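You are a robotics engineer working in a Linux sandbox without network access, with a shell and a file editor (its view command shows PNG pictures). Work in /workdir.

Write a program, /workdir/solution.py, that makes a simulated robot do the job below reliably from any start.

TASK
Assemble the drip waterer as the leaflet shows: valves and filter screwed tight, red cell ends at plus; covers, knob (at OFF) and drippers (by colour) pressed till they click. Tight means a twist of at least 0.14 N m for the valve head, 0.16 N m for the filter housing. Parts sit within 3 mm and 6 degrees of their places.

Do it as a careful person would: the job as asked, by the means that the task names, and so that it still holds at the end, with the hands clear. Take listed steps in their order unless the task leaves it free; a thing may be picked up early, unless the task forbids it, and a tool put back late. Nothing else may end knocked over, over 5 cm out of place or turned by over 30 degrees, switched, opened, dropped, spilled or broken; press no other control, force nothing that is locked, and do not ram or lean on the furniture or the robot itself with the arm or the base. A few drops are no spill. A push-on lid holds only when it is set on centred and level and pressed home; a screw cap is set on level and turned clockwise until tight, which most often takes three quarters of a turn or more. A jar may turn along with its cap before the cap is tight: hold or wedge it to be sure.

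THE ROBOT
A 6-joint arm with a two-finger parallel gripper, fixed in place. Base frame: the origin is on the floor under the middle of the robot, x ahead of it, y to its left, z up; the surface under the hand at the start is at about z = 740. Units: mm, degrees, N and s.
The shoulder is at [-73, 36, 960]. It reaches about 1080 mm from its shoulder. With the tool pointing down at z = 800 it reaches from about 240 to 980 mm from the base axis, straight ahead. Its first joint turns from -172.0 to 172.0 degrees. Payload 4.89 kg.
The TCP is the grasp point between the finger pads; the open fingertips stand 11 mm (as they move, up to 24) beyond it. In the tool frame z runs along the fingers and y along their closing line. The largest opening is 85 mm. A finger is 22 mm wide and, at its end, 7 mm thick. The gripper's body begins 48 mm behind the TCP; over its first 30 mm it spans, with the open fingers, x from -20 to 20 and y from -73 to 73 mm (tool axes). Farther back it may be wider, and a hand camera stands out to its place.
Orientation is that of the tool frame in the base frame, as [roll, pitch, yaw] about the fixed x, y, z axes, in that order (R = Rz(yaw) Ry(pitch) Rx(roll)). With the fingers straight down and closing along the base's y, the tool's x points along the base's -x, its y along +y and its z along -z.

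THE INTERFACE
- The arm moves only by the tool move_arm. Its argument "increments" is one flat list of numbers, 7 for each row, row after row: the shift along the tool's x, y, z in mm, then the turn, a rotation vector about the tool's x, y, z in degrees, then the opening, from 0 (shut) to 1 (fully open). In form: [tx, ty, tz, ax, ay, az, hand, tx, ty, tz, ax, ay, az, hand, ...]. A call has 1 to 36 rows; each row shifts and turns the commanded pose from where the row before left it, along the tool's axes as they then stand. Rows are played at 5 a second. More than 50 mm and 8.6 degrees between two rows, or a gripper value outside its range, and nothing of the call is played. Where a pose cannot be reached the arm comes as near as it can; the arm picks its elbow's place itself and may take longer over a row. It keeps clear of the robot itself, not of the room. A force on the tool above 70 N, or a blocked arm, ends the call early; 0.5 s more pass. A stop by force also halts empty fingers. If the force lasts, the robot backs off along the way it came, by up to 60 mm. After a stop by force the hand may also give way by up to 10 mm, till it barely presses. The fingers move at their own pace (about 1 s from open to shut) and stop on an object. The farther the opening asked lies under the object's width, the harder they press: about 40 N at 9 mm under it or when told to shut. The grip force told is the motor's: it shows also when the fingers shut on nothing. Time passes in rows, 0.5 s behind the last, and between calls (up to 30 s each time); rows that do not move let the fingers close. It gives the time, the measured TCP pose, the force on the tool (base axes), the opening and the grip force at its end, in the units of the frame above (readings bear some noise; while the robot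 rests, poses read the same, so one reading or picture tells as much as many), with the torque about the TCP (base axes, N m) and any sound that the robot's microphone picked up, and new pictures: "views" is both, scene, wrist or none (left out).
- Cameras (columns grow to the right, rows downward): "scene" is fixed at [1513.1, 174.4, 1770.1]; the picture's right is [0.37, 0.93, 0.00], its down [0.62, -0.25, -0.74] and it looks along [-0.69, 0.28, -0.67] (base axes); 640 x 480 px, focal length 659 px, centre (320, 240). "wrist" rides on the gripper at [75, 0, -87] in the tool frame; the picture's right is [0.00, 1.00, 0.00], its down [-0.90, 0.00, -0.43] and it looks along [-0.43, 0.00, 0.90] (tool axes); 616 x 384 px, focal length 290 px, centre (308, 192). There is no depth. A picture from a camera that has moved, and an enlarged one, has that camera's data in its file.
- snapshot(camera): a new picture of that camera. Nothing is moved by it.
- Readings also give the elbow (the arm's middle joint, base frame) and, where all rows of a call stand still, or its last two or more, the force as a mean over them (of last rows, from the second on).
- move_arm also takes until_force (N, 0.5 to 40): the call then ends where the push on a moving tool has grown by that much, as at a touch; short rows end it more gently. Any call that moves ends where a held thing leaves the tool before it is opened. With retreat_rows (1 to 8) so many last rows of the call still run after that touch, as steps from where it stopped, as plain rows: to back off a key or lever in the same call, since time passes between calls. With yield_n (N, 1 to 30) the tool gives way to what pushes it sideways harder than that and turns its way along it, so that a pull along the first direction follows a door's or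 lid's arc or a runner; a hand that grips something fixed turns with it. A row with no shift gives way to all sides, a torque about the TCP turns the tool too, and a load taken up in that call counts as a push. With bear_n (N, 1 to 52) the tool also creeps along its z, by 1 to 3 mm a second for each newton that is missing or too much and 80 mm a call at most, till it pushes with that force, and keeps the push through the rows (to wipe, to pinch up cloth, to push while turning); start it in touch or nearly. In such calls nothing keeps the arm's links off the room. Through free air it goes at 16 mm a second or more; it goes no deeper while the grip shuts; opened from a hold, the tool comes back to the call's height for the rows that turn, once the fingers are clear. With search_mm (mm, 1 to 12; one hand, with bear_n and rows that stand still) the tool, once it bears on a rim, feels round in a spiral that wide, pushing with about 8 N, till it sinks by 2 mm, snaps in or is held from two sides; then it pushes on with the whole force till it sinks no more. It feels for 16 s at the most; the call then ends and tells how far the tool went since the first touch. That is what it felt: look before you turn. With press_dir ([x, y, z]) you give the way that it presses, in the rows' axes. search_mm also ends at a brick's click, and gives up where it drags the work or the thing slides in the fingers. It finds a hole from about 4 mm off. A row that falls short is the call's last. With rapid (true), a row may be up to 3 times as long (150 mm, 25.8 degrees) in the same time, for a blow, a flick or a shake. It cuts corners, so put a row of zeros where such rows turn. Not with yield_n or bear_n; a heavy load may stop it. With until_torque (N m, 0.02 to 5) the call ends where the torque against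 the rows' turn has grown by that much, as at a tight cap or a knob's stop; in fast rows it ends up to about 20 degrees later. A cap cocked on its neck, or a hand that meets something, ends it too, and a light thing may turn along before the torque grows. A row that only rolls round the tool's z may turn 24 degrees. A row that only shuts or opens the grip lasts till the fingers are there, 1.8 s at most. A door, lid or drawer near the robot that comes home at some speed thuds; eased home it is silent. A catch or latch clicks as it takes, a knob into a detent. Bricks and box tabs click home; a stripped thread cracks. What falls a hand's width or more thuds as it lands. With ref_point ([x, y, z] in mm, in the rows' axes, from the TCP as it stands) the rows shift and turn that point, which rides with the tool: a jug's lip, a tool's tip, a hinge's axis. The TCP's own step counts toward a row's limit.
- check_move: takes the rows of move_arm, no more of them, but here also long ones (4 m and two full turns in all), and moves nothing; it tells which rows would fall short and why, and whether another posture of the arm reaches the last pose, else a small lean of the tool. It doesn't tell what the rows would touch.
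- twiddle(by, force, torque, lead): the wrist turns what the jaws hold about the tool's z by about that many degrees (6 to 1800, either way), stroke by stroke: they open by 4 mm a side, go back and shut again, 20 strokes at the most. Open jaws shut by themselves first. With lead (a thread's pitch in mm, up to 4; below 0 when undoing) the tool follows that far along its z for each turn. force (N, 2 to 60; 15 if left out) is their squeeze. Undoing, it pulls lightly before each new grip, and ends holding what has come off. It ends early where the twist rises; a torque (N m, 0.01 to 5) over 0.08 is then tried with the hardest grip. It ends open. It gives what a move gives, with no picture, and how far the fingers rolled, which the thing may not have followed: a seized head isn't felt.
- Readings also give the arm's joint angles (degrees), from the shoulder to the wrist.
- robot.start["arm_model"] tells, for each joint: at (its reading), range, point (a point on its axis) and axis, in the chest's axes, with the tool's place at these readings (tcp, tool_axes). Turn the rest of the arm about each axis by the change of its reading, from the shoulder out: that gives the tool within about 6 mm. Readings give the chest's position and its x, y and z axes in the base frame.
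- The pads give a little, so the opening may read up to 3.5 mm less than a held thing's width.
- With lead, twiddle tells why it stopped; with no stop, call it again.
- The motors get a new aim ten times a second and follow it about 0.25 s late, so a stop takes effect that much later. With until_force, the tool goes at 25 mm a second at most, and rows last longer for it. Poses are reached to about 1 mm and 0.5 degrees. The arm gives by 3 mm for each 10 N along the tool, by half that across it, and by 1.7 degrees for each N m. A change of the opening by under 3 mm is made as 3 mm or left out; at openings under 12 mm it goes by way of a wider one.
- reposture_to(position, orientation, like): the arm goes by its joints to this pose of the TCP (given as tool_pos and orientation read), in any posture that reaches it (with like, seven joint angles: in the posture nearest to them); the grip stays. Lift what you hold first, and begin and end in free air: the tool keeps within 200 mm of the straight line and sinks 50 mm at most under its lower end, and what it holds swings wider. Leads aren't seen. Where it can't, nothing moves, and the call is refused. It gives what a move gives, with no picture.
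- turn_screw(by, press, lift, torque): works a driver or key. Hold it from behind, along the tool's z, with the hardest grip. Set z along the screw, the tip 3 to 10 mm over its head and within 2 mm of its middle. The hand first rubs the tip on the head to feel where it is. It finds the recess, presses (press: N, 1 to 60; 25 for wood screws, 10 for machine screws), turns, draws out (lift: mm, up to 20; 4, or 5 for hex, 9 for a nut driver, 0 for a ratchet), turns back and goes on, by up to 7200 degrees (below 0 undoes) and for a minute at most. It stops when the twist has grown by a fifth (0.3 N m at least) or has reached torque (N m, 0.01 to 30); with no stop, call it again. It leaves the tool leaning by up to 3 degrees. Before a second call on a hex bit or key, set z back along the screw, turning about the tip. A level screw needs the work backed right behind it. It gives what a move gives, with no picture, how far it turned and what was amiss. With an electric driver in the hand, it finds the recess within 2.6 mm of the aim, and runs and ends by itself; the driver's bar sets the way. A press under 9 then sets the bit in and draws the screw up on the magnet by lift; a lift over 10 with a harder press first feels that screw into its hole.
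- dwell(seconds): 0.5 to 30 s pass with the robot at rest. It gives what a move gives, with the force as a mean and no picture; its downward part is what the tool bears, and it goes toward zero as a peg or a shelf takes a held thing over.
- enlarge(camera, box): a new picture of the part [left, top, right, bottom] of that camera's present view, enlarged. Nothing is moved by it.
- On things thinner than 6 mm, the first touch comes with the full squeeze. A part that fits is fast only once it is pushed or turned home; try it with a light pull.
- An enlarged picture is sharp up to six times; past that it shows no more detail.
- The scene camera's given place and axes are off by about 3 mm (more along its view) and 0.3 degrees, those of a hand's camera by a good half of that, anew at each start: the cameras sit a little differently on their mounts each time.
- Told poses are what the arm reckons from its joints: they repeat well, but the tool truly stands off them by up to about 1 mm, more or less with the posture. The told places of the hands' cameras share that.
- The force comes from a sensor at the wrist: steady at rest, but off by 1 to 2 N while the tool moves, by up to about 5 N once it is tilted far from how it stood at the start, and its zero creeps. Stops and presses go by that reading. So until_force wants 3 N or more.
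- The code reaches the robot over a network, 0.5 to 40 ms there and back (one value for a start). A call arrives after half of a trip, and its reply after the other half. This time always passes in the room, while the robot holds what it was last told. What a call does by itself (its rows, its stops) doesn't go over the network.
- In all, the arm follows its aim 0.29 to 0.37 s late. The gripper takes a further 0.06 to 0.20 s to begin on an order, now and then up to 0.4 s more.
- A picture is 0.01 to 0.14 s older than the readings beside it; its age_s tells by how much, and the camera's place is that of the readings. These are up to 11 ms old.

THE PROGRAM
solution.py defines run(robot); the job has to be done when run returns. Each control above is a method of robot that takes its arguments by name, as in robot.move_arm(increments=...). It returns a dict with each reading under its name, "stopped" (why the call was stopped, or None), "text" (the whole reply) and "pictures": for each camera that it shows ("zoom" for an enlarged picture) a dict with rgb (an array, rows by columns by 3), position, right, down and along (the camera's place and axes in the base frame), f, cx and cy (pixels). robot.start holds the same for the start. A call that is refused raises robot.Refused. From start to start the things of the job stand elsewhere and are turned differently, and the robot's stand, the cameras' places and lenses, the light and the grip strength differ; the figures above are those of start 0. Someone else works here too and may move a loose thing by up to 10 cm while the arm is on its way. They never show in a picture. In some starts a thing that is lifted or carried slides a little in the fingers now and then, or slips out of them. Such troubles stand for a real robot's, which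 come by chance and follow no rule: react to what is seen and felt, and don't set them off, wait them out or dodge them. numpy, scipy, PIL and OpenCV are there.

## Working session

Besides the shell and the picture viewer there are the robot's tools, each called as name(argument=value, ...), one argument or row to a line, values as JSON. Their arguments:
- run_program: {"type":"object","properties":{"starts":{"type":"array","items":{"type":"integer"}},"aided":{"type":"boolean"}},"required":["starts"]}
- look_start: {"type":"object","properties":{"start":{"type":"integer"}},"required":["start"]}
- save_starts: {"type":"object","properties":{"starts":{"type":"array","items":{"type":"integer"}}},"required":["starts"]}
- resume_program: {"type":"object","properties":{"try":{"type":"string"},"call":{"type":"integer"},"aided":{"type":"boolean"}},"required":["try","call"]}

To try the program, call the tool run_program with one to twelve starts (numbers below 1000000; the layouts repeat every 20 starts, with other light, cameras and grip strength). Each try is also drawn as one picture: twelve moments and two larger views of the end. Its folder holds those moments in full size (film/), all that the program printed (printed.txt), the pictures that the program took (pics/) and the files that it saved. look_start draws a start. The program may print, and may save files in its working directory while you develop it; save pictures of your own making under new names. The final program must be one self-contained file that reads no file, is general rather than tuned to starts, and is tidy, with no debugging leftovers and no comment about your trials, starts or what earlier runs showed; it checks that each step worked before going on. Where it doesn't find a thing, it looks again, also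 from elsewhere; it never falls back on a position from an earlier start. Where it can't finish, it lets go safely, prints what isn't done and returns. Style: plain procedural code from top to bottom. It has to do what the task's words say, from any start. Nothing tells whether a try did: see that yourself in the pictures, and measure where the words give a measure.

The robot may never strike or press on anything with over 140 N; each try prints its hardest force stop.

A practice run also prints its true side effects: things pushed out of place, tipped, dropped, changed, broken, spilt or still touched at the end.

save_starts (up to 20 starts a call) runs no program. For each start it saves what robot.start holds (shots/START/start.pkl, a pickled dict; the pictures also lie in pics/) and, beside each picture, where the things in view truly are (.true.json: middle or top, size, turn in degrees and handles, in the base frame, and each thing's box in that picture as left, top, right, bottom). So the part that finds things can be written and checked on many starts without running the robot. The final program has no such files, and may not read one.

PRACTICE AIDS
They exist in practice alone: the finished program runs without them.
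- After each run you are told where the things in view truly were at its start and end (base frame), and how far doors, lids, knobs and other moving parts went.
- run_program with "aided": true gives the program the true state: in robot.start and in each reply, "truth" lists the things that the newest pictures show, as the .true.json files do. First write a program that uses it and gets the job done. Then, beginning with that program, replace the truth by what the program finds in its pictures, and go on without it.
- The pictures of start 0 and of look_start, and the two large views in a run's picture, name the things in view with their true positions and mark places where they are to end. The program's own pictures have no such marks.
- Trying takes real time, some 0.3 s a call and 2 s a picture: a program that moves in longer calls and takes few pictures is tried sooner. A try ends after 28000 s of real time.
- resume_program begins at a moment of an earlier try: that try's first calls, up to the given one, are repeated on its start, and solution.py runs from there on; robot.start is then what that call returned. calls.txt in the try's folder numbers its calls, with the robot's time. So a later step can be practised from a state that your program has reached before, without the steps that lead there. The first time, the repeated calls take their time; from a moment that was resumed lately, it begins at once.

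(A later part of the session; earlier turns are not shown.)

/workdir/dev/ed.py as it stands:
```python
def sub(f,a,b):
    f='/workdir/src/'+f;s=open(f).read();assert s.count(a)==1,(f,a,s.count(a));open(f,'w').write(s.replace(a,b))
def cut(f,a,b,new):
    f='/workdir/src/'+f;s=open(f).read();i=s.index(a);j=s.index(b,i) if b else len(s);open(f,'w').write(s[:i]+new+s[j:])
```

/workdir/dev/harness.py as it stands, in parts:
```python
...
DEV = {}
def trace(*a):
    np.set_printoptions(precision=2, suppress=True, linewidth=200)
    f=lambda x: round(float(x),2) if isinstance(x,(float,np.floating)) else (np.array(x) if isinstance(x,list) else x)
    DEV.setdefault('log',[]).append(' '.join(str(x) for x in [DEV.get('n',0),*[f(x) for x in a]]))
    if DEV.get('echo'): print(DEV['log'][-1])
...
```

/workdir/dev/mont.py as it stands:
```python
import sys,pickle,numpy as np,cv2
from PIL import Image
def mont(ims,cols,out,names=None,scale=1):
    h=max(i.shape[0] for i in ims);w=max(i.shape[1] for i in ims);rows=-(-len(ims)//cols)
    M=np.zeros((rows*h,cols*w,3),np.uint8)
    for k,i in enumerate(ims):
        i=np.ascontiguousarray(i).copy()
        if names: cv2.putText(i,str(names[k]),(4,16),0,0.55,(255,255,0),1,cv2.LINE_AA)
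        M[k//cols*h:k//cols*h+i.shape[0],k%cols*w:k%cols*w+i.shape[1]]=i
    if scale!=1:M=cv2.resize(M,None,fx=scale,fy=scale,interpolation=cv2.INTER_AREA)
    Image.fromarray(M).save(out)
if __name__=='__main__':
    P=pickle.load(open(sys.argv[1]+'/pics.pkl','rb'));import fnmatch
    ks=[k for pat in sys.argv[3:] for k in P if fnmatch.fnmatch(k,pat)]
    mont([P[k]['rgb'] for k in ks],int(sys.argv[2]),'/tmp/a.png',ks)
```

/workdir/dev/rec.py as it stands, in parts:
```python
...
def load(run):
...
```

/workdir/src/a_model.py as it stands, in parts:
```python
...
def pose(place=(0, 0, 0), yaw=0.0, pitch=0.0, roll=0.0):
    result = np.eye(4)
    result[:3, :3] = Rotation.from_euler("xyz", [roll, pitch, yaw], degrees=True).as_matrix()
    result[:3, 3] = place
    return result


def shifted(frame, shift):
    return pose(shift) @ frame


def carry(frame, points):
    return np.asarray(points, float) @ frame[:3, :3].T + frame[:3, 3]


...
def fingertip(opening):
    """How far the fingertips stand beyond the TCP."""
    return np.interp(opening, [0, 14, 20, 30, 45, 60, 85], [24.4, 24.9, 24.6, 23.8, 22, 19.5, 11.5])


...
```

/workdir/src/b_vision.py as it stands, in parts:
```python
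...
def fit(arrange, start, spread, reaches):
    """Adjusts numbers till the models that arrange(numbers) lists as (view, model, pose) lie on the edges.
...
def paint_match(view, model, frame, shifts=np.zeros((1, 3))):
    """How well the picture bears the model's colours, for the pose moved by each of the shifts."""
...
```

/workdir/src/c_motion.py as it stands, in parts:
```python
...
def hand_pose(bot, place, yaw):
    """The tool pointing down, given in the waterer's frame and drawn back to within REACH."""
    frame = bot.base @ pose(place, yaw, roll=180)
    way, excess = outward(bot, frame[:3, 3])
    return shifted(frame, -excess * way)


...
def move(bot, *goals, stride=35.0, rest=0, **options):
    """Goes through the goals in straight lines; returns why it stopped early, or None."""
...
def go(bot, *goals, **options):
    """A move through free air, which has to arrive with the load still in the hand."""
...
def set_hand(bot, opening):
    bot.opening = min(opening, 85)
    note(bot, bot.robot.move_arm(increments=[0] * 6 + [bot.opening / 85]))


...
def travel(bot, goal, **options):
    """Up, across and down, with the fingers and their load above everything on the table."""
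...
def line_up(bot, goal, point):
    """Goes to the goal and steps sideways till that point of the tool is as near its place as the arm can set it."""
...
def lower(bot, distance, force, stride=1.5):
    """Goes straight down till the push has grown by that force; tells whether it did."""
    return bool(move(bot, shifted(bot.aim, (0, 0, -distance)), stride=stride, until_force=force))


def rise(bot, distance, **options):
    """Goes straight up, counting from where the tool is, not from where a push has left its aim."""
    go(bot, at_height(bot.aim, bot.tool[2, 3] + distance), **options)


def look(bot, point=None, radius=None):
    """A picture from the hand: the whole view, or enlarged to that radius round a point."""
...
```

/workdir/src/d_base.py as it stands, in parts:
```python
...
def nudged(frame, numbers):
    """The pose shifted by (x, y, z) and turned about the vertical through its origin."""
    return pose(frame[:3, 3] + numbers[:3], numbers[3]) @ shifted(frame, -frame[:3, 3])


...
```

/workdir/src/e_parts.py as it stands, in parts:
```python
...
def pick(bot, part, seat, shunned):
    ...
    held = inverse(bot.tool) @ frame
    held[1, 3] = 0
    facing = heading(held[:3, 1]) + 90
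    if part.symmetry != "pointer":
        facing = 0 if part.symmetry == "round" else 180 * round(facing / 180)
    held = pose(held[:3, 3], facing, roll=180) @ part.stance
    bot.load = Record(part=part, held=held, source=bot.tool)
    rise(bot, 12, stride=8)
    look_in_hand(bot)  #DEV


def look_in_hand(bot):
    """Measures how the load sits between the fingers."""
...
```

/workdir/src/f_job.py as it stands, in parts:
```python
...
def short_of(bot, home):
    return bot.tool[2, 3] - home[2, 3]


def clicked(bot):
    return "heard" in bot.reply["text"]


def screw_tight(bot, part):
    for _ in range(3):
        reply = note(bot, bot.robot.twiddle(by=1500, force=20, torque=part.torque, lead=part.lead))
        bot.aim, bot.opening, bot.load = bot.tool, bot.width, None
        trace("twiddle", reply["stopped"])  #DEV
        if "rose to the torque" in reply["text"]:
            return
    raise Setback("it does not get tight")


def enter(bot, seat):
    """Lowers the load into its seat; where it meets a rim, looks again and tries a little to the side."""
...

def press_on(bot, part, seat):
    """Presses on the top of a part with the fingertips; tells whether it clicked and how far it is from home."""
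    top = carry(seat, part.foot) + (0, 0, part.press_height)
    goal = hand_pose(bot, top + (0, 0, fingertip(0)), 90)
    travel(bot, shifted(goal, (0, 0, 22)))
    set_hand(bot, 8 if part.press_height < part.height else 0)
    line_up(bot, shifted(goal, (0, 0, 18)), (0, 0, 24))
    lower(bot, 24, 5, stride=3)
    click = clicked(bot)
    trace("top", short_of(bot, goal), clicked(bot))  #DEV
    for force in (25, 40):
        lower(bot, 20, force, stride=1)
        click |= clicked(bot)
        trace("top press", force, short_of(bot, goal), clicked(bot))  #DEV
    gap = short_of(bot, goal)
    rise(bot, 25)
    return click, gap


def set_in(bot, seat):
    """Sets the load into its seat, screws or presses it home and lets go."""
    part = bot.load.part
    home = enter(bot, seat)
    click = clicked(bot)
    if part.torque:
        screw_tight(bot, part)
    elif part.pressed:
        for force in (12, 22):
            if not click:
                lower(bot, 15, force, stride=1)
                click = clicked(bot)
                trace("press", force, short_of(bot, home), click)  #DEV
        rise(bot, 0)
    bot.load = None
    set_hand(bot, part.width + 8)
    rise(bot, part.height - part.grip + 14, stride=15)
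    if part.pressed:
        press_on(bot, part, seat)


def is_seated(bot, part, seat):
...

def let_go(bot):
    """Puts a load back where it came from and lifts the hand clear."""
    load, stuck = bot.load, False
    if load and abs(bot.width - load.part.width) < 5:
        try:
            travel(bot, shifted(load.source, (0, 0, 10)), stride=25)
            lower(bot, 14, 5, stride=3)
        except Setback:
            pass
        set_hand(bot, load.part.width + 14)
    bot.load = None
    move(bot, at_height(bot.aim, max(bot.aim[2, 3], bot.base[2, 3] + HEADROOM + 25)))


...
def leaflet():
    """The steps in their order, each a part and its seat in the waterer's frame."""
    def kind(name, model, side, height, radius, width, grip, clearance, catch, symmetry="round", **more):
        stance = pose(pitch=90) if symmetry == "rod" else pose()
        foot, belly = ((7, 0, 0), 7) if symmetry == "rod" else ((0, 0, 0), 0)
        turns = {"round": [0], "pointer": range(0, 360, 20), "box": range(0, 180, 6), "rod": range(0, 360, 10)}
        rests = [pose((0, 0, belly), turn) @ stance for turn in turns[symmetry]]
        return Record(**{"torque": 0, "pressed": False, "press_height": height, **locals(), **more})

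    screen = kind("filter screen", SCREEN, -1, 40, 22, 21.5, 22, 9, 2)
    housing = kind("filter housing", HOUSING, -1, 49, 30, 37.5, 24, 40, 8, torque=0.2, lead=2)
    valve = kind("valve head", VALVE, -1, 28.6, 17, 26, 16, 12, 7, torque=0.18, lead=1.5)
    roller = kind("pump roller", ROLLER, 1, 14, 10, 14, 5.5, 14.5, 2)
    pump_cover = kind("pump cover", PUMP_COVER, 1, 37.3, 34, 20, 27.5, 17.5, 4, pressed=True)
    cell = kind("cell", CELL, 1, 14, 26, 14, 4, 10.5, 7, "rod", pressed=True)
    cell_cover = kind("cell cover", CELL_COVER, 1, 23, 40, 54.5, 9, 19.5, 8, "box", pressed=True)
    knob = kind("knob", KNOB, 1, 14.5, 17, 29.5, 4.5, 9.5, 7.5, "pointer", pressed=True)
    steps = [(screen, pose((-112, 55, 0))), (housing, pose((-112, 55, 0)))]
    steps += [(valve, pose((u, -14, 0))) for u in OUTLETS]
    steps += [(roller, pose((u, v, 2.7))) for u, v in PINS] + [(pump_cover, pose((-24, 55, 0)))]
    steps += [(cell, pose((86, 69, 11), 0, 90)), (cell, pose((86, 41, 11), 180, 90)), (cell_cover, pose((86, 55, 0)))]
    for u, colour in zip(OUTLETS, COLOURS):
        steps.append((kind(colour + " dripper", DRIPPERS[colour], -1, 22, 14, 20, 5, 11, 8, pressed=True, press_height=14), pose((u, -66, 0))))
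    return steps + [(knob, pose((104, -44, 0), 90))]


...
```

```bash
cd /workdir && cat dev/harness.py dev/build.py dev/tr.sh dev/rec.py dev/ed.py; ls runs | tail -30; ls; nproc
```

```text
# ---- development harness
import pickle
DEV = {}
def trace(*a):
    np.set_printoptions(precision=2, suppress=True, linewidth=200)
    f=lambda x: round(float(x),2) if isinstance(x,(float,np.floating)) else (np.array(x) if isinstance(x,list) else x)
    DEV.setdefault('log',[]).append(' '.join(str(x) for x in [DEV.get('n',0),*[f(x) for x in a]]))
    if DEV.get('echo'): print(DEV['log'][-1])
class Rec:
    def __init__(s,r): s.r=r;s.start=r.start;s.Refused=r.Refused;s.log=[]
    def __getattr__(s,n):
        def f(**k):
            DEV['n']=DEV.get('n',0)+1
            r=getattr(s.r,n)(**k);q=dict(r)
            q['pictures']={c:{a:b for a,b in p.items() if a!='rgb'} for c,p in r.get('pictures',{}).items()}
            s.log.append((n,k,q))
            if 'heard' in r['text'] or r['stopped'] and 'as much as was asked' not in r['stopped']:
                trace('  >>',r.get('clock'),r.get('width'),[l for l in r['text'].split('\n') if 'heard' in l],(r['stopped'] or '')[:90])
            return r
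        return f
_run=run
def run(robot):
    DEV.clear();DEV.update(OPTS);R=Rec(robot)
    try: _run(R)
    finally:
        pickle.dump((robot.start,R.log,OPTS),open('rec.pkl','wb'));open('trace.txt','w').write('\n'.join(DEV.get('log',[]))+'\n')
import sys,glob,re
src=''.join(open(f).read() for f in sorted(glob.glob('/workdir/src/*.py')))
if len(sys.argv)>1 and sys.argv[1]=='final':
    src=''.join(l for l in src.splitlines(True) if '#DEV' not in l)
else:
    src+=open('/workdir/dev/harness.py').read()+'OPTS=%s\n'%(sys.argv[1] if len(sys.argv)>1 else '{}')
open('/workdir/solution.py','w').write(src)
#!/bin/bash
# usage: tr.sh RUNGLOB [exclude regex]
for d in /workdir/runs/$1; do echo "## $(basename $d)"; cut -c1-140 $d/trace.txt | grep -v "${2:-cand\|recog\|yaw\|closer\|base_here\|grip\|calib\|match}" | sed 's/  */ /g'; done
import pickle,glob,sys,numpy as np,json
from PIL import Image
sys.path.insert(0,'/workdir/dev')
from mont import mont
def load(run):
    run=glob.glob(f'/workdir/runs/{run}')[0]
    st,log,opts=pickle.load(open(run+'/rec.pkl','rb'))
    fs=sorted((f for f in glob.glob(run+'/pics/*.png') if not f.split('/')[-1].startswith('000_')),key=lambda f:(int(f.split('/')[-1].split('_')[0]),f))
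    n=sum(len(r['pictures']) for _,_,r in log);fs=fs[len(fs)-n:]
    for _,k,r in log:
        for c,p in r['pictures'].items():
            p['file']=fs.pop(0);assert c in p['file'],(c,p['file'])
    return st,log,opts
def pic(log,n):
    p=list(log[n-1][2]['pictures'].values())[0]
    if 'rgb' not in p:p['rgb']=np.array(Image.open(p['file']).convert('RGB'))
    return p
class End(BaseException):pass
class Replay:
    Refused=KeyError
    def __init__(s,st,log,stop=None):s.start=st;s.log=log;s.i=0;s.stop=stop or len(log)
    def __getattr__(s,n):
        def f(**k):
            if s.i>=s.stop:raise End()
            m,_,r=s.log[s.i];s.i+=1
            if m!=n: print('diverged at',s.i,m,n);raise End()
            if r['pictures']:pic(s.log,s.i)
            return r
        return f
if __name__=='__main__':
    ims=[];ns=[];cols=3;sc=1;gam=1
    for a in sys.argv[1:]:
        if a.startswith('c='):cols=int(a[2:])
        elif a.startswith('s='):sc=float(a[2:])
        elif a.startswith('g='):gam=float(a[2:])
        elif '_' in a: st,log,_=load(a);run=a
        else: ims.append((255*(pic(log,int(a))['rgb']/255.)**gam).astype(np.uint8));ns.append(run[4:]+' '+a)
    mont(ims,cols,'/tmp/a.png',ns,sc)
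def sub(f,a,b):
    f='/workdir/src/'+f;s=open(f).read();assert s.count(a)==1,(f,a,s.count(a));open(f,'w').write(s.replace(a,b))
def cut(f,a,b,new):
    f='/workdir/src/'+f;s=open(f).read();i=s.index(a);j=s.index(b,i) if b else len(s);open(f,'w').write(s[:i]+new+s[j:])
002_start12
003_start12
004_start12
005_start12
006_start12
007_start12
008_start12
009_start0
009_start1
009_start10
009_start15
009_start2
009_start3
009_start4
009_start5
009_start6
009_start7
009_start8
009_start9
010_start7
010_start9
011_start9
012_start9
013_start1
013_start9
014_start1
014_start9
dev
pics
runs
shots
solution.py
src
start0
2
```

View /workdir/start0/pics/000_scene.png

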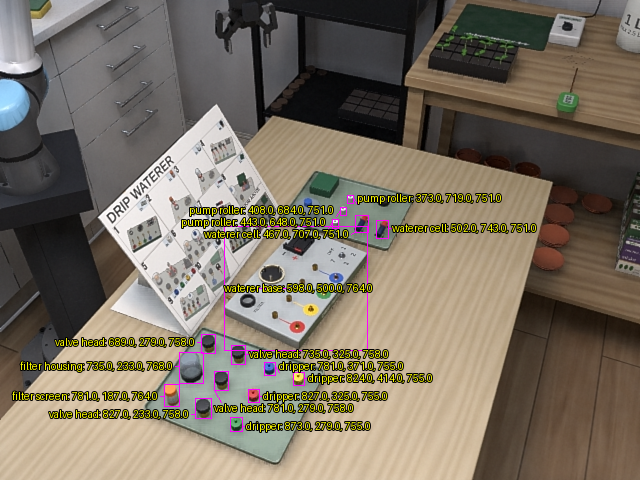

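```bash
cd /workdir && grep -h "heard" runs/*/trace.txt | sed 's/^[0-9]* *>> [0-9.]* [0-9.]* //' | sort | uniq -c; dev/tr.sh '014_start1' | head -80; python3 - <<'E'
import sys; sys.path.insert(0,'dev')
from rec import *
st,log,_=load('014_start1')
for n,k,r in log:
    if 'heard' in r['text']:
        print(r['text']); print({a:b for a,b in r.items() if a not in('text','pictures')}); break
E
grep -rh -i "heard\|sound" runs/00[2-8]*/printed.txt | sort | uniq -c | head
```

```text
      1 ['heard: snap'] 
      1 ['heard: snap'] stopped in row 10: the force on the tool changed by as much as was asked; the commanded po
      1 ['heard: snap'] stopped in row 11: the force on the tool changed by as much as was asked; the commanded po
      1 ['heard: snap'] stopped in row 12: the force on the tool changed by as much as was asked; the commanded po
      4 ['heard: snap'] stopped in row 13: the force on the tool changed by as much as was asked; the commanded po
## 014_start1
16 == cell
28 in hand [ 0.11 -0.19 0.15 -0.32 0. ] [0.89] [ 0.01 0. 22.42]
31 in hand [ 0.15 -0.2 0.15 -0.4 0. ] [0.84] [ 0.01 0. 22.42]
35 touch 5.06 [ 0.03 -0.27 5.06] False
36 press 12 -0.84 False
37 press 22 -0.84 False
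44 top -0.0 False
45 top press 25 0.1 False
46 top press 40 0.1 False
49 seated [ 0. 0.03 -0.35 0.06] [0.92] [0.66]
49 == cell cover
62 in hand [ 0.76 -0.3 -0.19 -1.06 0. ] [0.87] [-0.22 0. 29.58]
65 in hand [ 0.96 -0.35 -0.31 -0.73 0. ] [0.96] [-0.22 0. 29.58]
68 touch 13.58 [-0.66 -0.21 13.58] False
71 in hand [ 0.15 -0.05 -0.09 -0.71 0. ] [0.95] [ 0.59 -0.35 29.27]
73 touch 1.18 [-0.3 0.3 1.18] False
74 press 12 1.18 False
75 >> 124.9 54.9 ['heard: snap'] stopped in row 10: the force on the tool changed by as much as was asked; the commanded po
75 press 22 -0.02 True
82 top 0.5 False
83 top press 25 0.4 False
84 top press 40 0.3 False
87 seated [-0.02 0.04 0.13 0.04] [0.94] [0.88]
87 == red dripper
99 in hand [-0.44 -0.28 0.07 -0.46 0. ] [0.94] [ 0.02 0. 29.84]
102 in hand [-0.46 -0.25 0.08 -0.3 0. ] [0.8] [ 0.02 0. 29.84]
104 touch 2.51 [-0.11 -0.25 2.51] False
105 press 12 2.51 False
106 >> 173.2 20.0 ['heard: snap'] stopped in row 13: the force on the tool changed by as much as was asked; the commanded po
106 press 22 1.11 True
113 top 2.3 False
114 top press 25 2.3 False
115 top press 40 2.0 False
118 seated [-0.1 0.12 0.87 0. ] [0.97] [1.]
118 == yellow dripper
130 in hand [-0.25 -0.27 -0.04 -0.53 0. ] [0.96] [-0.14 0. 29.28]
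133 in hand [-0.3 -0.26 -0.05 -0.27 0. ] [0.86] [-0.14 0. 29.28]
135 touch 4.05 [ 0.1 -0.48 4.05] False
136 press 12 2.05 False
137 >> 219.9 20.0 ['heard: snap'] stopped in row 13: the force on the tool changed by as much as was asked; the commanded po
137 press 22 0.75 True
145 top 2.4 False
146 top press 25 2.3 False
147 top press 40 2.0 False
150 seated [-0.01 0.03 1.04 0. ] [0.94] [0.92]
150 == knob
163 in hand [ 0.05 -0.22 -0.15 -1.2 3.74] [0.7] [ 0.25 0. 28. ]
166 in hand [ 0.25 -0.27 -0.36 -1.1 3.4 ] [0.77] [ 0.25 0. 28. ]
170 touch 8.1 [0.18 0.5 8.1 ] False
173 in hand [ 0.42 -0.13 -0.34 -0.87 -0.66] [0.82] [ 0.3 -0.27 27.64]
175 touch 8.33 [0.49 0.2 8.33] False
178 in hand [ 0.32 -0.04 -0.26 -0.47 -0.29] [0.84] [ 0.57 -0.4 27.31]
180 touch 0.96 [-0.05 -0.29 0.96] False
181 press 12 0.96 False
182 press 22 0.96 False
189 top 1.8 False
190 top press 25 1.8 False
191 >> 299.4 0.0 ['heard: snap'] 
191 top press 40 0.3 True
194 seated [-0.02 0.02 0.4 -0.29] [0.96] [0.85]
clock: 124.9
tool_pos: [451.7, 482.8, 798.5]
orientation: [180.0, 0.1, 134.0]
contact_force: [-0.4, 0.3, 1.6]
moment: [-0.1, -0.08, -0.05]
width: 54.9
finger_force: 40.9
joint angles: [38.5, 32.7, 0.0, 102.3, 135.1, 90.1, 84.5]
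elbow: [235.0, 149.1, 1318.0]
joints allow a turn about the tool's z of: [90.0, -260.0]
chest position: [0.0, 0.0, 959.9]
chest axes: [[1.0, 0.0, 0.0], [0.0, 1.0, 0.0], [0.0, 0.0, 1.0]]
heard: snap
stopped in row 10: the force on the tool changed by as much as was asked; the commanded pose now lies on the row's line, as far along as the tool got
{'stopped': "stopped in row 10: the force on the tool changed by as much as was asked; the commanded pose now lies on the row's line, as far along as the tool got", 'clock': 124.9, 'tool_pos': [451.7, 482.8, 798.5], 'orientation': [180.0, 0.1, 134.0], 'contact_force': [-0.4, 0.3, 1.6], 'moment': [-0.1, -0.08, -0.05], 'width': 54.9, 'finger_force': 40.9, 'joint angles': [38.5, 32.7, 0.0, 102.3, 135.1, 90.1, 84.5], 'elbow': [235.0, 149.1, 1318.0], "joints allow a turn about the tool's z of": [90.0, -260.0], 'chest position': [0.0, 0.0, 959.9], 'chest axes': [[1.0, 0.0, 0.0], [0.0, 1.0, 0.0], [0.0, 0.0, 1.0]], 'heard': 'snap', 'stopped in row 10': "the force on the tool changed by as much as was asked; the commanded pose now lies on the row's line, as far along as the tool got"}
      1 pcover push15 foot -0.5 324.4 [-24.   55.6  51.6] [179.8, 0.1, -130.7] F [-0.5, -1.6, -0.6] M [0.08, 0.11, 0.01] w 20.1 41.4 ['heard: snap', "stopped in row 12: the force on the tool changed by as much as was asked; the commanded pose now lies on the row's line, as far along as the tool got"]
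```

```bash
cd /workdir && python3 - <<'E'
exec(open('dev/ed.py').read())
cut('f_job.py','def clicked(bot):','def screw_tight','''def clicked(bot):
    return any(sound in bot.reply.get("heard", "") for sound in ("snap", "click"))


''')
cut('f_job.py','def press_on(','def let_go','''def press_on(bot, part, seat):
    """Presses on the top of a part with the fingertips, harder and harder till it is home."""
    top = carry(seat, part.foot) + (0, 0, part.press_height)
    goal = hand_pose(bot, top + (0, 0, fingertip(0)), 90)
    travel(bot, shifted(goal, (0, 0, 22)))
    set_hand(bot, 8 if part.press_height < part.height else 0)
    line_up(bot, shifted(goal, (0, 0, 18)), (0, 0, 24))
    home = False
    for force, stride in ((5, 3), (25, 1), (40, 1)):
        if not home:
            lower(bot, 24, force, stride)
            home = clicked(bot) or not part.clicks and force > 5 and short_of(bot, goal) < 1
            trace("top press", force, short_of(bot, goal), clicked(bot))  #DEV
    if not home:
        move(bot, rest=12, bear_n=52)
        trace("top bear", short_of(bot, goal), clicked(bot))  #DEV
    rise(bot, 25)


def set_in(bot, seat):
    """Sets the load into its seat, screws or presses it home and lets go."""
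    part = bot.load.part
    home = enter(bot, seat)
    click = clicked(bot)
    if part.torque:
        screw_tight(bot, part)
        trace("screwed", short_of(bot, home))  #DEV
    elif part.pressed:
        for force in (12, 22):
            if not click:
                lower(bot, 15, force, stride=1)
                click = clicked(bot)
                trace("press", force, short_of(bot, home), click)  #DEV
        rise(bot, 0)
    bot.load = None
    set_hand(bot, part.width + 8)
    rise(bot, part.height - part.grip + 14, stride=15)
    if part.pressed and not click:
        press_on(bot, part, seat)


def is_seated(bot, part, seat):
    """Whether a picture shows the part at home."""
    frame = bot.base @ seat
    bot.opening = part.width + 14
    go(bot, bot.aim, rest=4)
    view = look(bot, carry(frame, part.foot) + (0, 0, part.height / 2), part.radius + 12)
    numbers, support = fit(lambda x: [(view, part.model, nudged(frame, x))], np.zeros(4), [0.15, 0.15, 4, 5],
                           [3, 2, 1.2, 0.8, 0.6])
    trace("seated", numbers, support, paint_match(view, part.model, nudged(frame, numbers)))  #DEV
    return support[0] > 0.4 and abs(numbers[2]) < 2.5


''')
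sub('f_job.py','"pressed": False,','"pressed": False, "clicks": symmetry != "rod",')
sub('f_job.py','pose((u, -66, 0))))','pose((u, -66, 1))))')
sub('e_parts.py','    look_in_hand(bot)  #DEV\n','')
E
python3 dev/build.py
```

```text
(no output)
```

run_program(
  starts=[21,24,25,26],
)

```text
start 21: the program ran to its end; ended at 201 s after 175 calls; force stops 0; side effects: none; picture: runs/015_start21/film.png
truly, at the start (base frame, mm): waterer base middle [552.0, 456.0, 764.0], turned 134.0 degrees; filter screen middle [746.0, 152.0, 764.0], turned 135.0 degrees; pump roller middle [408.0, 613.0, 751.0], turned 135.0 degrees; pump roller middle [373.0, 648.0, 751.0], turned 135.0 degrees; pump roller middle [337.0, 684.0, 751.0], turned 135.0 degrees; waterer cell middle [467.0, 707.0, 751.0], turned 135.0 degrees; waterer cell middle [431.0, 672.0, 751.0], turned 135.0 degrees; valve head middle [700.0, 290.0, 758.0], turned 135.0 degrees; dripper middle [792.0, 290.0, 755.0], turned 135.0 degrees; valve head middle [746.0, 244.0, 758.0], turned 135.0 degrees; dripper middle [788.0, 378.0, 755.0], turned 135.0 degrees; valve head middle [792.0, 198.0, 758.0], turned 135.0 degrees; dripper middle [838.0, 244.0, 755.0], turned 135.0 degrees; valve head middle [654.0, 244.0, 758.0], turned 135.0 degrees; dripper middle [746.0, 336.0, 755.0], turned 135.0 degrees; filter housing middle [700.0, 198.0, 768.0], turned 135.0 degrees
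truly, at the end (base frame, mm): waterer base middle [552.0, 456.0, 764.0], turned 134.0 degrees; filter screen middle [747.0, 152.0, 764.0], turned 135.0 degrees; pump roller middle [408.0, 613.0, 751.0], turned 135.0 degrees; pump roller middle [373.0, 648.0, 751.0], turned 135.0 degrees; pump roller middle [337.0, 684.0, 751.0], turned 135.0 degrees; waterer cell middle [467.0, 707.0, 751.0], turned 135.0 degrees; waterer cell middle [431.0, 672.0, 751.0], turned 135.0 degrees; valve head middle [700.0, 290.0, 758.0], turned 135.0 degrees; dripper middle [792.0, 290.0, 755.0], turned 135.0 degrees; valve head middle [746.0, 244.0, 758.0], turned 135.0 degrees; dripper middle [788.0, 378.0, 755.0], turned 135.0 degrees; valve head middle [792.0, 198.0, 758.0], turned 135.0 degrees; dripper middle [838.0, 244.0, 755.0], turned 135.0 degrees; valve head middle [654.0, 244.0, 758.0], turned 135.0 degrees; dripper middle [746.0, 336.0, 755.0], turned 135.0 degrees; filter housing middle [700.0, 198.0, 768.0], turned 135.0 degrees
filter screen: it does not go in
filter screen: it does not go in
filter screen: it does not go in
Not done: filter screen, filter housing, valve head, valve head, valve head, valve head, pump roller, pump roller, pump roller, pump cover, cell, cell, cell cover, red dripper, yellow dripper, green dripper, blue dripper, knob

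start 24: the program ran to its end; ended at 1279 s after 674 calls; force stops 0; side effects: none; picture: runs/015_start24/film.png
truly, at the start (base frame, mm): waterer base middle [521.0, 496.0, 764.0], turned 145.0 degrees; filter screen middle [711.0, 187.0, 764.0], turned 135.0 degrees; pump roller middle [373.0, 648.0, 751.0], turned 135.0 degrees; pump roller middle [337.0, 684.0, 751.0], turned 135.0 degrees; pump roller middle [302.0, 719.0, 751.0], turned 135.0 degrees; waterer cell middle [431.0, 743.0, 751.0], turned 135.0 degrees; waterer cell middle [396.0, 707.0, 751.0], turned 135.0 degrees; valve head middle [665.0, 325.0, 758.0], turned 135.0 degrees; dripper middle [757.0, 325.0, 755.0], turned 135.0 degrees; valve head middle [711.0, 279.0, 758.0], turned 135.0 degrees; dripper middle [753.0, 414.0, 755.0], turned 135.0 degrees; valve head middle [757.0, 233.0, 758.0], turned 135.0 degrees; dripper middle [803.0, 279.0, 755.0], turned 135.0 degrees; valve head middle [619.0, 279.0, 758.0], turned 135.0 degrees; dripper middle [711.0, 371.0, 755.0], turned 135.0 degrees; filter housing middle [665.0, 233.0, 768.0], turned 135.0 degrees
truly, at the end (base frame, mm): waterer base middle [521.0, 496.0, 764.0], turned 145.0 degrees; filter screen middle [580.0, 389.0, 790.0], turned 105.0 degrees; pump roller middle [526.0, 438.0, 780.0], turned -163.0 degrees; pump roller middle [501.0, 456.0, 780.0], turned -148.0 degrees; valve head middle [497.0, 533.0, 785.0], turned -142.0 degrees; dripper middle [655.0, 485.0, 783.0], turned 135.0 degrees; valve head middle [624.0, 442.0, 785.0], turned 140.0 degrees; dripper middle [612.0, 515.0, 783.0], turned 106.0 degrees; valve head middle [540.0, 503.0, 785.0], turned 98.0 degrees; dripper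 middle [570.0, 545.0, 783.0], turned -164.0 degrees; valve head middle [582.0, 473.0, 785.0], turned -175.0 degrees; dripper middle [527.0, 575.0, 783.0], turned -151.0 degrees; filter housing middle [580.0, 389.0, 795.0], turned 166.0 degrees; pump cover middle [509.0, 440.0, 789.0], turned 135.0 degrees; cell cover middle [419.0, 504.0, 782.0], turned 145.0 degrees; timer knob middle [462.0, 595.0, 778.0], turned 145.0 degrees
filter housing: it does not go in
filter housing: it does not go in
The waterer is assembled.

start 25: the program ran to its end; ended at 437 s after 160 calls; force stops 0; side effects: none; picture: runs/015_start25/film.png
truly, at the start (base frame, mm): waterer base middle [461.0, 423.0, 764.0], turned 137.0 degrees; filter screen middle [640.0, 117.0, 764.0], turned 135.0 degrees; pump roller middle [302.0, 578.0, 751.0], turned 135.0 degrees; pump roller middle [267.0, 613.0, 751.0], turned 135.0 degrees; pump roller middle [231.0, 648.0, 751.0], turned 135.0 degrees; waterer cell middle [346.0, 753.0, 747.0], turned -57.0 degrees; waterer cell middle [325.0, 636.0, 751.0], turned 135.0 degrees; valve head middle [594.0, 255.0, 758.0], turned 135.0 degrees; dripper middle [686.0, 255.0, 755.0], turned 135.0 degrees; valve head middle [640.0, 209.0, 758.0], turned 135.0 degrees; dripper middle [682.0, 343.0, 755.0], turned 135.0 degrees; valve head middle [686.0, 163.0, 758.0], turned 135.0 degrees; dripper middle [732.0, 209.0, 755.0], turned 135.0 degrees; valve head middle [548.0, 209.0, 758.0], turned 135.0 degrees; dripper middle [640.0, 301.0, 755.0], turned 135.0 degrees; filter housing middle [594.0, 163.0, 768.0], turned 135.0 degrees
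truly, at the end (base frame, mm): waterer base middle [395.0, 463.0, 764.0], turned 140.0 degrees; filter screen middle [446.0, 352.0, 790.0], turned -176.0 degrees; pump roller middle [282.0, 595.0, 751.0], turned 140.0 degrees; pump roller middle [243.0, 628.0, 751.0], turned 140.0 degrees; pump roller middle [206.0, 660.0, 751.0], turned 140.0 degrees; waterer cell middle [346.0, 753.0, 747.0], turned -57.0 degrees; waterer cell middle [300.0, 655.0, 751.0], turned 140.0 degrees; valve head middle [453.0, 436.0, 785.0], turned -124.0 degrees; dripper middle [686.0, 255.0, 755.0], turned 135.0 degrees; valve head middle [640.0, 209.0, 758.0], turned 135.0 degrees; dripper middle [682.0, 343.0, 755.0], turned 135.0 degrees; valve head middle [686.0, 163.0, 758.0], turned 135.0 degrees; dripper middle [732.0, 209.0, 755.0], turned 135.0 degrees; valve head middle [493.0, 402.0, 785.0], turned -125.0 degrees; dripper middle [640.0, 301.0, 755.0], turned 135.0 degrees; filter housing middle [446.0, 352.0, 795.0], turned 175.0 degrees
valve head: it left the fingers
valve head: it left the fingers
Not done: valve head, valve head, valve head, pump roller, pump roller, pump roller, pump cover, cell, cell, cell cover, red dripper, yellow dripper, green dripper, blue dripper, knob

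start 26: the program ran to its end; ended at 211 s after 186 calls; force stops 0; side effects: none; picture: runs/015_start26/film.png
truly, at the start (base frame, mm): waterer base middle [591.0, 355.0, 764.0], turned 142.0 degrees; filter screen middle [781.0, 46.0, 764.0], turned 135.0 degrees; pump roller middle [443.0, 507.0, 751.0], turned 135.0 degrees; pump roller middle [408.0, 542.0, 751.0], turned 135.0 degrees; pump roller middle [373.0, 578.0, 751.0], turned 135.0 degrees; waterer cell middle [502.0, 601.0, 751.0], turned 135.0 degrees; waterer cell middle [467.0, 566.0, 751.0], turned 135.0 degrees; valve head middle [735.0, 184.0, 758.0], turned 135.0 degrees; dripper middle [827.0, 184.0, 755.0], turned 135.0 degrees; valve head middle [781.0, 138.0, 758.0], turned 135.0 degrees; dripper middle [824.0, 272.0, 755.0], turned 135.0 degrees; valve head middle [827.0, 92.0, 758.0], turned 135.0 degrees; dripper middle [873.0, 138.0, 755.0], turned 135.0 degrees; valve head middle [689.0, 138.0, 758.0], turned 135.0 degrees; dripper middle [781.0, 230.0, 755.0], turned 135.0 degrees; filter housing middle [735.0, 92.0, 768.0], turned 135.0 degrees
truly, at the end (base frame, mm): waterer base middle [591.0, 355.0, 764.0], turned 142.0 degrees; filter screen middle [784.0, 46.0, 764.0], turned 136.0 degrees; pump roller middle [443.0, 507.0, 751.0], turned 135.0 degrees; pump roller middle [408.0, 542.0, 751.0], turned 135.0 degrees; pump roller middle [373.0, 578.0, 751.0], turned 135.0 degrees; waterer cell middle [502.0, 601.0, 751.0], turned 135.0 degrees; waterer cell middle [467.0, 566.0, 751.0], turned 135.0 degrees; valve head middle [735.0, 184.0, 758.0], turned 135.0 degrees; dripper middle [827.0, 184.0, 755.0], turned 135.0 degrees; valve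 head middle [781.0, 138.0, 758.0], turned 135.0 degrees; dripper middle [824.0, 272.0, 755.0], turned 135.0 degrees; valve head middle [827.0, 92.0, 758.0], turned 135.0 degrees; dripper middle [873.0, 138.0, 755.0], turned 135.0 degrees; valve head middle [689.0, 138.0, 758.0], turned 135.0 degrees; dripper middle [781.0, 230.0, 755.0], turned 135.0 degrees; filter housing middle [735.0, 92.0, 768.0], turned 135.0 degrees
filter screen: it does not go in
filter screen: it does not go in
filter screen: it does not go in
Not done: filter screen, filter housing, valve head, valve head, valve head, valve head, pump roller, pump roller, pump roller, pump cover, cell, cell, cell cover, red dripper, yellow dripper, green dripper, blue dripper, knob
```

```bash
cd /workdir && dev/tr.sh '015_start21' 'cand\|recog\|yaw\|calib\|match' | head -70; dev/tr.sh '015_start25' 'cand\|recog\|yaw\|calib\|closer' | head -90
```

```text
## 015_start21
16 == filter screen
23 closer [-356.42 73.11 -26.33] 0.92
26 grip 21.2 [-0.15 0.06 0.75]
29 base_here [ 0.14 -0.11 0.2 0.02] [0.96]
30 in hand [ 0.4 0.37 -0. -0.4 -0. ] [0.86] [-0.02 0. 47.23]
32 touch 6.27 [ 0.15 -0.27 6.27] False
34 base_here [-0. 0.09 0.15 0.01] [0.94]
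35 in hand [ 0.21 0.16 -0.01 -0.43 -0. ] [0.87] [ 0.17 0.37 47.23]
37 touch 5.93 [-0.4 0.51 5.93] False
39 base_here [0.03 0.1 0.13 0.02] [0.94]
40 in hand [ 0.22 0.05 0.01 -0.42 -0. ] [0.92] [ 0.17 0.53 47.22]
43 touch 5.94 [ 0.32 -0.23 5.94] False
45 base_here [0.2 0.09 0.09 0.03] [0.96]
46 in hand [ 0.19 0. 0.03 -0.43 -0. ] [0.92] [ 0.17 0.58 47.23]
48 touch 5.06 [-0.05 -0.32 5.05] False
50 base_here [0.2 0.16 0.11 0.03] [0.95]
51 in hand [ 0.2 0. 0.03 -0.43 -0. ] [0.91] [ 0.14 0.58 47.26]
53 touch 5.8 [-0.37 0.48 5.8 ] False
55 base_here [0.1 0.08 0.23 0.01] [0.95]
56 in hand [ 0.23 0. -0. -0.41 -0. ] [0.92] [ 0.13 0.59 47.29]
60 touch 7.38 [-0.53 0.28 7.38] False
62 base_here [0.11 0.04 0.27 0. ] [0.97]
63 in hand [ 0.21 0. -0.01 -0.42 -0. ] [0.91] [ 0.14 0.59 47.28]
66 touch 8.36 [ 0.04 -0.29 8.36] False
77 closer [-356.72 73.85 -25.81] 0.92
80 grip 20.8 [ 0.18 -0.31 0.33]
83 base_here [ 0.04 0.16 0.25 -0. ] [0.94]
84 in hand [-0.22 0.39 0.02 -0.49 0. ] [0.9] [ 0.1 0. 46.81]
86 touch 5.63 [-0.2 0.16 5.63] False
88 base_here [-0. 0.09 0.23 0. ] [0.96]
89 in hand [ 0.1 0.14 0.24 -0.42 0. ] [0.9] [-0.37 0.39 46.83]
93 touch 8.5 [-0.23 -0.22 8.5 ] False
95 base_here [ 0.18 -0.1 -0.02 0. ] [0.95]
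96 in hand [ 0.13 0.05 0.13 -0.38 0. ] [0.92] [-0.48 0.53 47.07]
98 touch 6.43 [0.42 0.2 6.43] False
100 base_here [ 0.2 -0.07 0.01 0.01] [0.96]
101 in hand [ 0.13 0.01 0.11 -0.33 0. ] [0.92] [-0.54 0.58 47.19]
103 touch 4.9 [-0.06 -0.64 4.9 ] False
105 base_here [0.27 0.01 0.1 0.03] [0.95]
106 in hand [ 0.13 0. 0.06 -0.35 -0. ] [0.91] [-0.58 0.59 47.29]
108 touch 5.75 [0.39 0.46 5.75] False
110 base_here [ 0.26 -0.03 0.18 0.02] [0.95]
111 in hand [ 0.16 -0.01 0.05 -0.33 -0. ] [0.89] [-0.63 0.59 47.35]
113 touch 4.83 [-0.6 0.33 4.83] False
115 base_here [0.4 0. 0.08 0.03] [0.96]
116 in hand [ 0.17 -0. -0.02 -0.32 -0. ] [0.9] [-0.64 0.58 47.39]
118 touch 8.95 [0.32 0.02 8.95] False
129 closer [-357.23 73.68 -26.03] 0.97
132 grip 21.2 [-0.4 0.34 0.55]
135 base_here [0.08 0.01 0.1 0.04] [0.94]
136 in hand [ 0.09 0.36 0.04 -0.23 -0. ] [0.9] [-0.32 0. 47.03]
138 touch 6.63 [0.08 0.31 6.63] False
140 base_here [0.09 0.09 0.09 0.03] [0.95]
141 in hand [ 0.06 0.17 0.1 -0.24 0. ] [0.89] [-0.35 0.36 47.07]
143 touch 5.33 [-0.22 0.17 5.33] False
145 base_here [0.1 0.06 0.1 0.04] [0.96]
146 in hand [ 0.08 0.05 0.06 -0.2 -0. ] [0.89] [-0.41 0.53 47.17]
148 touch 6.57 [ 0.42 -0.45 6.57] False
150 base_here [ 0.22 0.04 -0.02 0.03] [0.94]
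151 in hand [ 0.07 0.03 0.05 -0.2 -0. ] [0.89] [-0.43 0.58 47.23]
154 touch 5.84 [-0.17 -0.49 5.84] False
156 base_here [ 0.17 0.07 -0.01 0.03] [0.95]
157 in hand [ 0.08 -0. 0.04 -0.18 -0. ] [0.91] [-0.47 0.61 47.28]
160 touch 8.99 [-0.35 -0.45 8.99] False
162 base_here [ 0.17 -0.02 -0.04 0.02] [0.94]
163 in hand [ 0.08 -0.01 0.01 -0.17 -0. ] [0.92] [-0.48 0.61 47.32]
165 touch 8.61 [-0.18 0. 8.61] False
167 base_here [ 0.15 0. -0.05 0.04] [0.94]
168 in hand [ 0.08 -0.01 0.01 -0.17 -0. ] [0.92] [-0.49 0.6 47.33]
## 015_start25
4 match_base 0.8 [0.34 0.2 0. 0.17] [0.97]
16 == filter screen
30 grip 21.1 [ 0.08 -0.24 0.35]
33 base_here [-0.1 0.04 0.05 0.01] [0.96]
34 in hand [-0.01 0.01 0.11 -0.3 0. ] [0.91] [-0.09 0. 46.83]
36 touch -0.5 [ 0.16 -0.27 -0.5 ] False
40 seated [ 0.14 -0.13 -0.24 -0. ] [0.83] [0.6]
40 == filter housing
50 grip 37.9 [-0.12 0.59 0.46]
53 base_here [-0.27 0.08 0.02 0.02] [0.95]
54 in hand [-0.05 -0.04 0.17 -0.33 0. ] [0.8] [-0.11 0. 47.36]
58 touch 9.64 [-0.17 -0.11 9.64] False
60 base_here [-0.03 0.16 -0.11 0.04] [0.95]
61 in hand [ 0.06 -0.03 0.32 -0.31 0. ] [0.77] [-0.32 -0.04 47.53]
65 touch 9.35 [ 0.35 -0.28 9.35] False
67 base_here [-0.13 0.19 -0.07 0.04] [0.95]
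68 in hand [-0.02 -0.02 0.25 -0.04 0. ] [0.78] [-0.42 -0.08 47.86]
73 touch 9.16 [ 0.04 -0.02 9.16] False
75 base_here [-0.08 0.25 -0.04 0.02] [0.95]
76 in hand [-0.02 -0.01 0.11 -0.01 0. ] [0.76] [-0.46 -0.1 48.1 ]
80 touch 5.03 [-0.19 -0.01 5.03] False
81 >> 180.3 56.9 [] the twist at the wrist rose to the torque asked for
81 twiddle the twist at the wrist rose to the torque asked for
81 screwed 1.73
85 seated [-0.09 -0.08 -1.14 0. ] [0.7] [0.97]
85 == valve head
95 grip 25.9 [-0.17 0.1 0.09]
98 base_here [-0.2 -0.37 -0.01 -0.08] [0.96]
99 in hand [-0.36 0.04 -0.21 1.41 -0. ] [0.88] [-0.16 0. 40.21]
101 touch 2.21 [-0.36 0.32 2.21] False
102 >> 281.9 37.9 [] the twist at the wrist rose to the torque asked for
102 twiddle the twist at the wrist rose to the torque asked for
102 screwed -1.49
106 seated [-0. -0. 2.21 -0. ] [0.47] [0.85]
106 == valve head
116 grip 25.7 [-0.41 0.18 -0.44]
119 base_here [-0.38 -0.9 -0.02 -0.25] [0.97]
120 in hand [-0.05 -0.01 -0.21 1.45 -0. ] [0.81] [-0.44 0. 39.68]
122 touch 3.84 [-0.11 0.33 3.84] False
123 >> 386.5 38.4 [] the twist at the wrist rose to the torque asked for
123 twiddle the twist at the wrist rose to the torque asked for
123 screwed 0.84
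127 seated [-0.03 -0.01 1.65 -0. ] [0.39] [0.91]
137 grip 25.9 [ 0.45 -0.04 0.05]
140 base_here [0.43 0.16 0.05 0.02] [0.2]
141 >> 411.9 0.0 ['heard: thud'] stopped in row 7: the held thing left the tool; the commanded pose is now the measured one
152 grip 25.7 [ 0.05 -0.21 0.42]
155 base_here [-0.09 0.03 0.01 0.01] [0.1]
158 >> 434.6 0.0 ['heard: thud'] stopped in row 3: the held thing left the tool; the commanded pose is now the measured one
```

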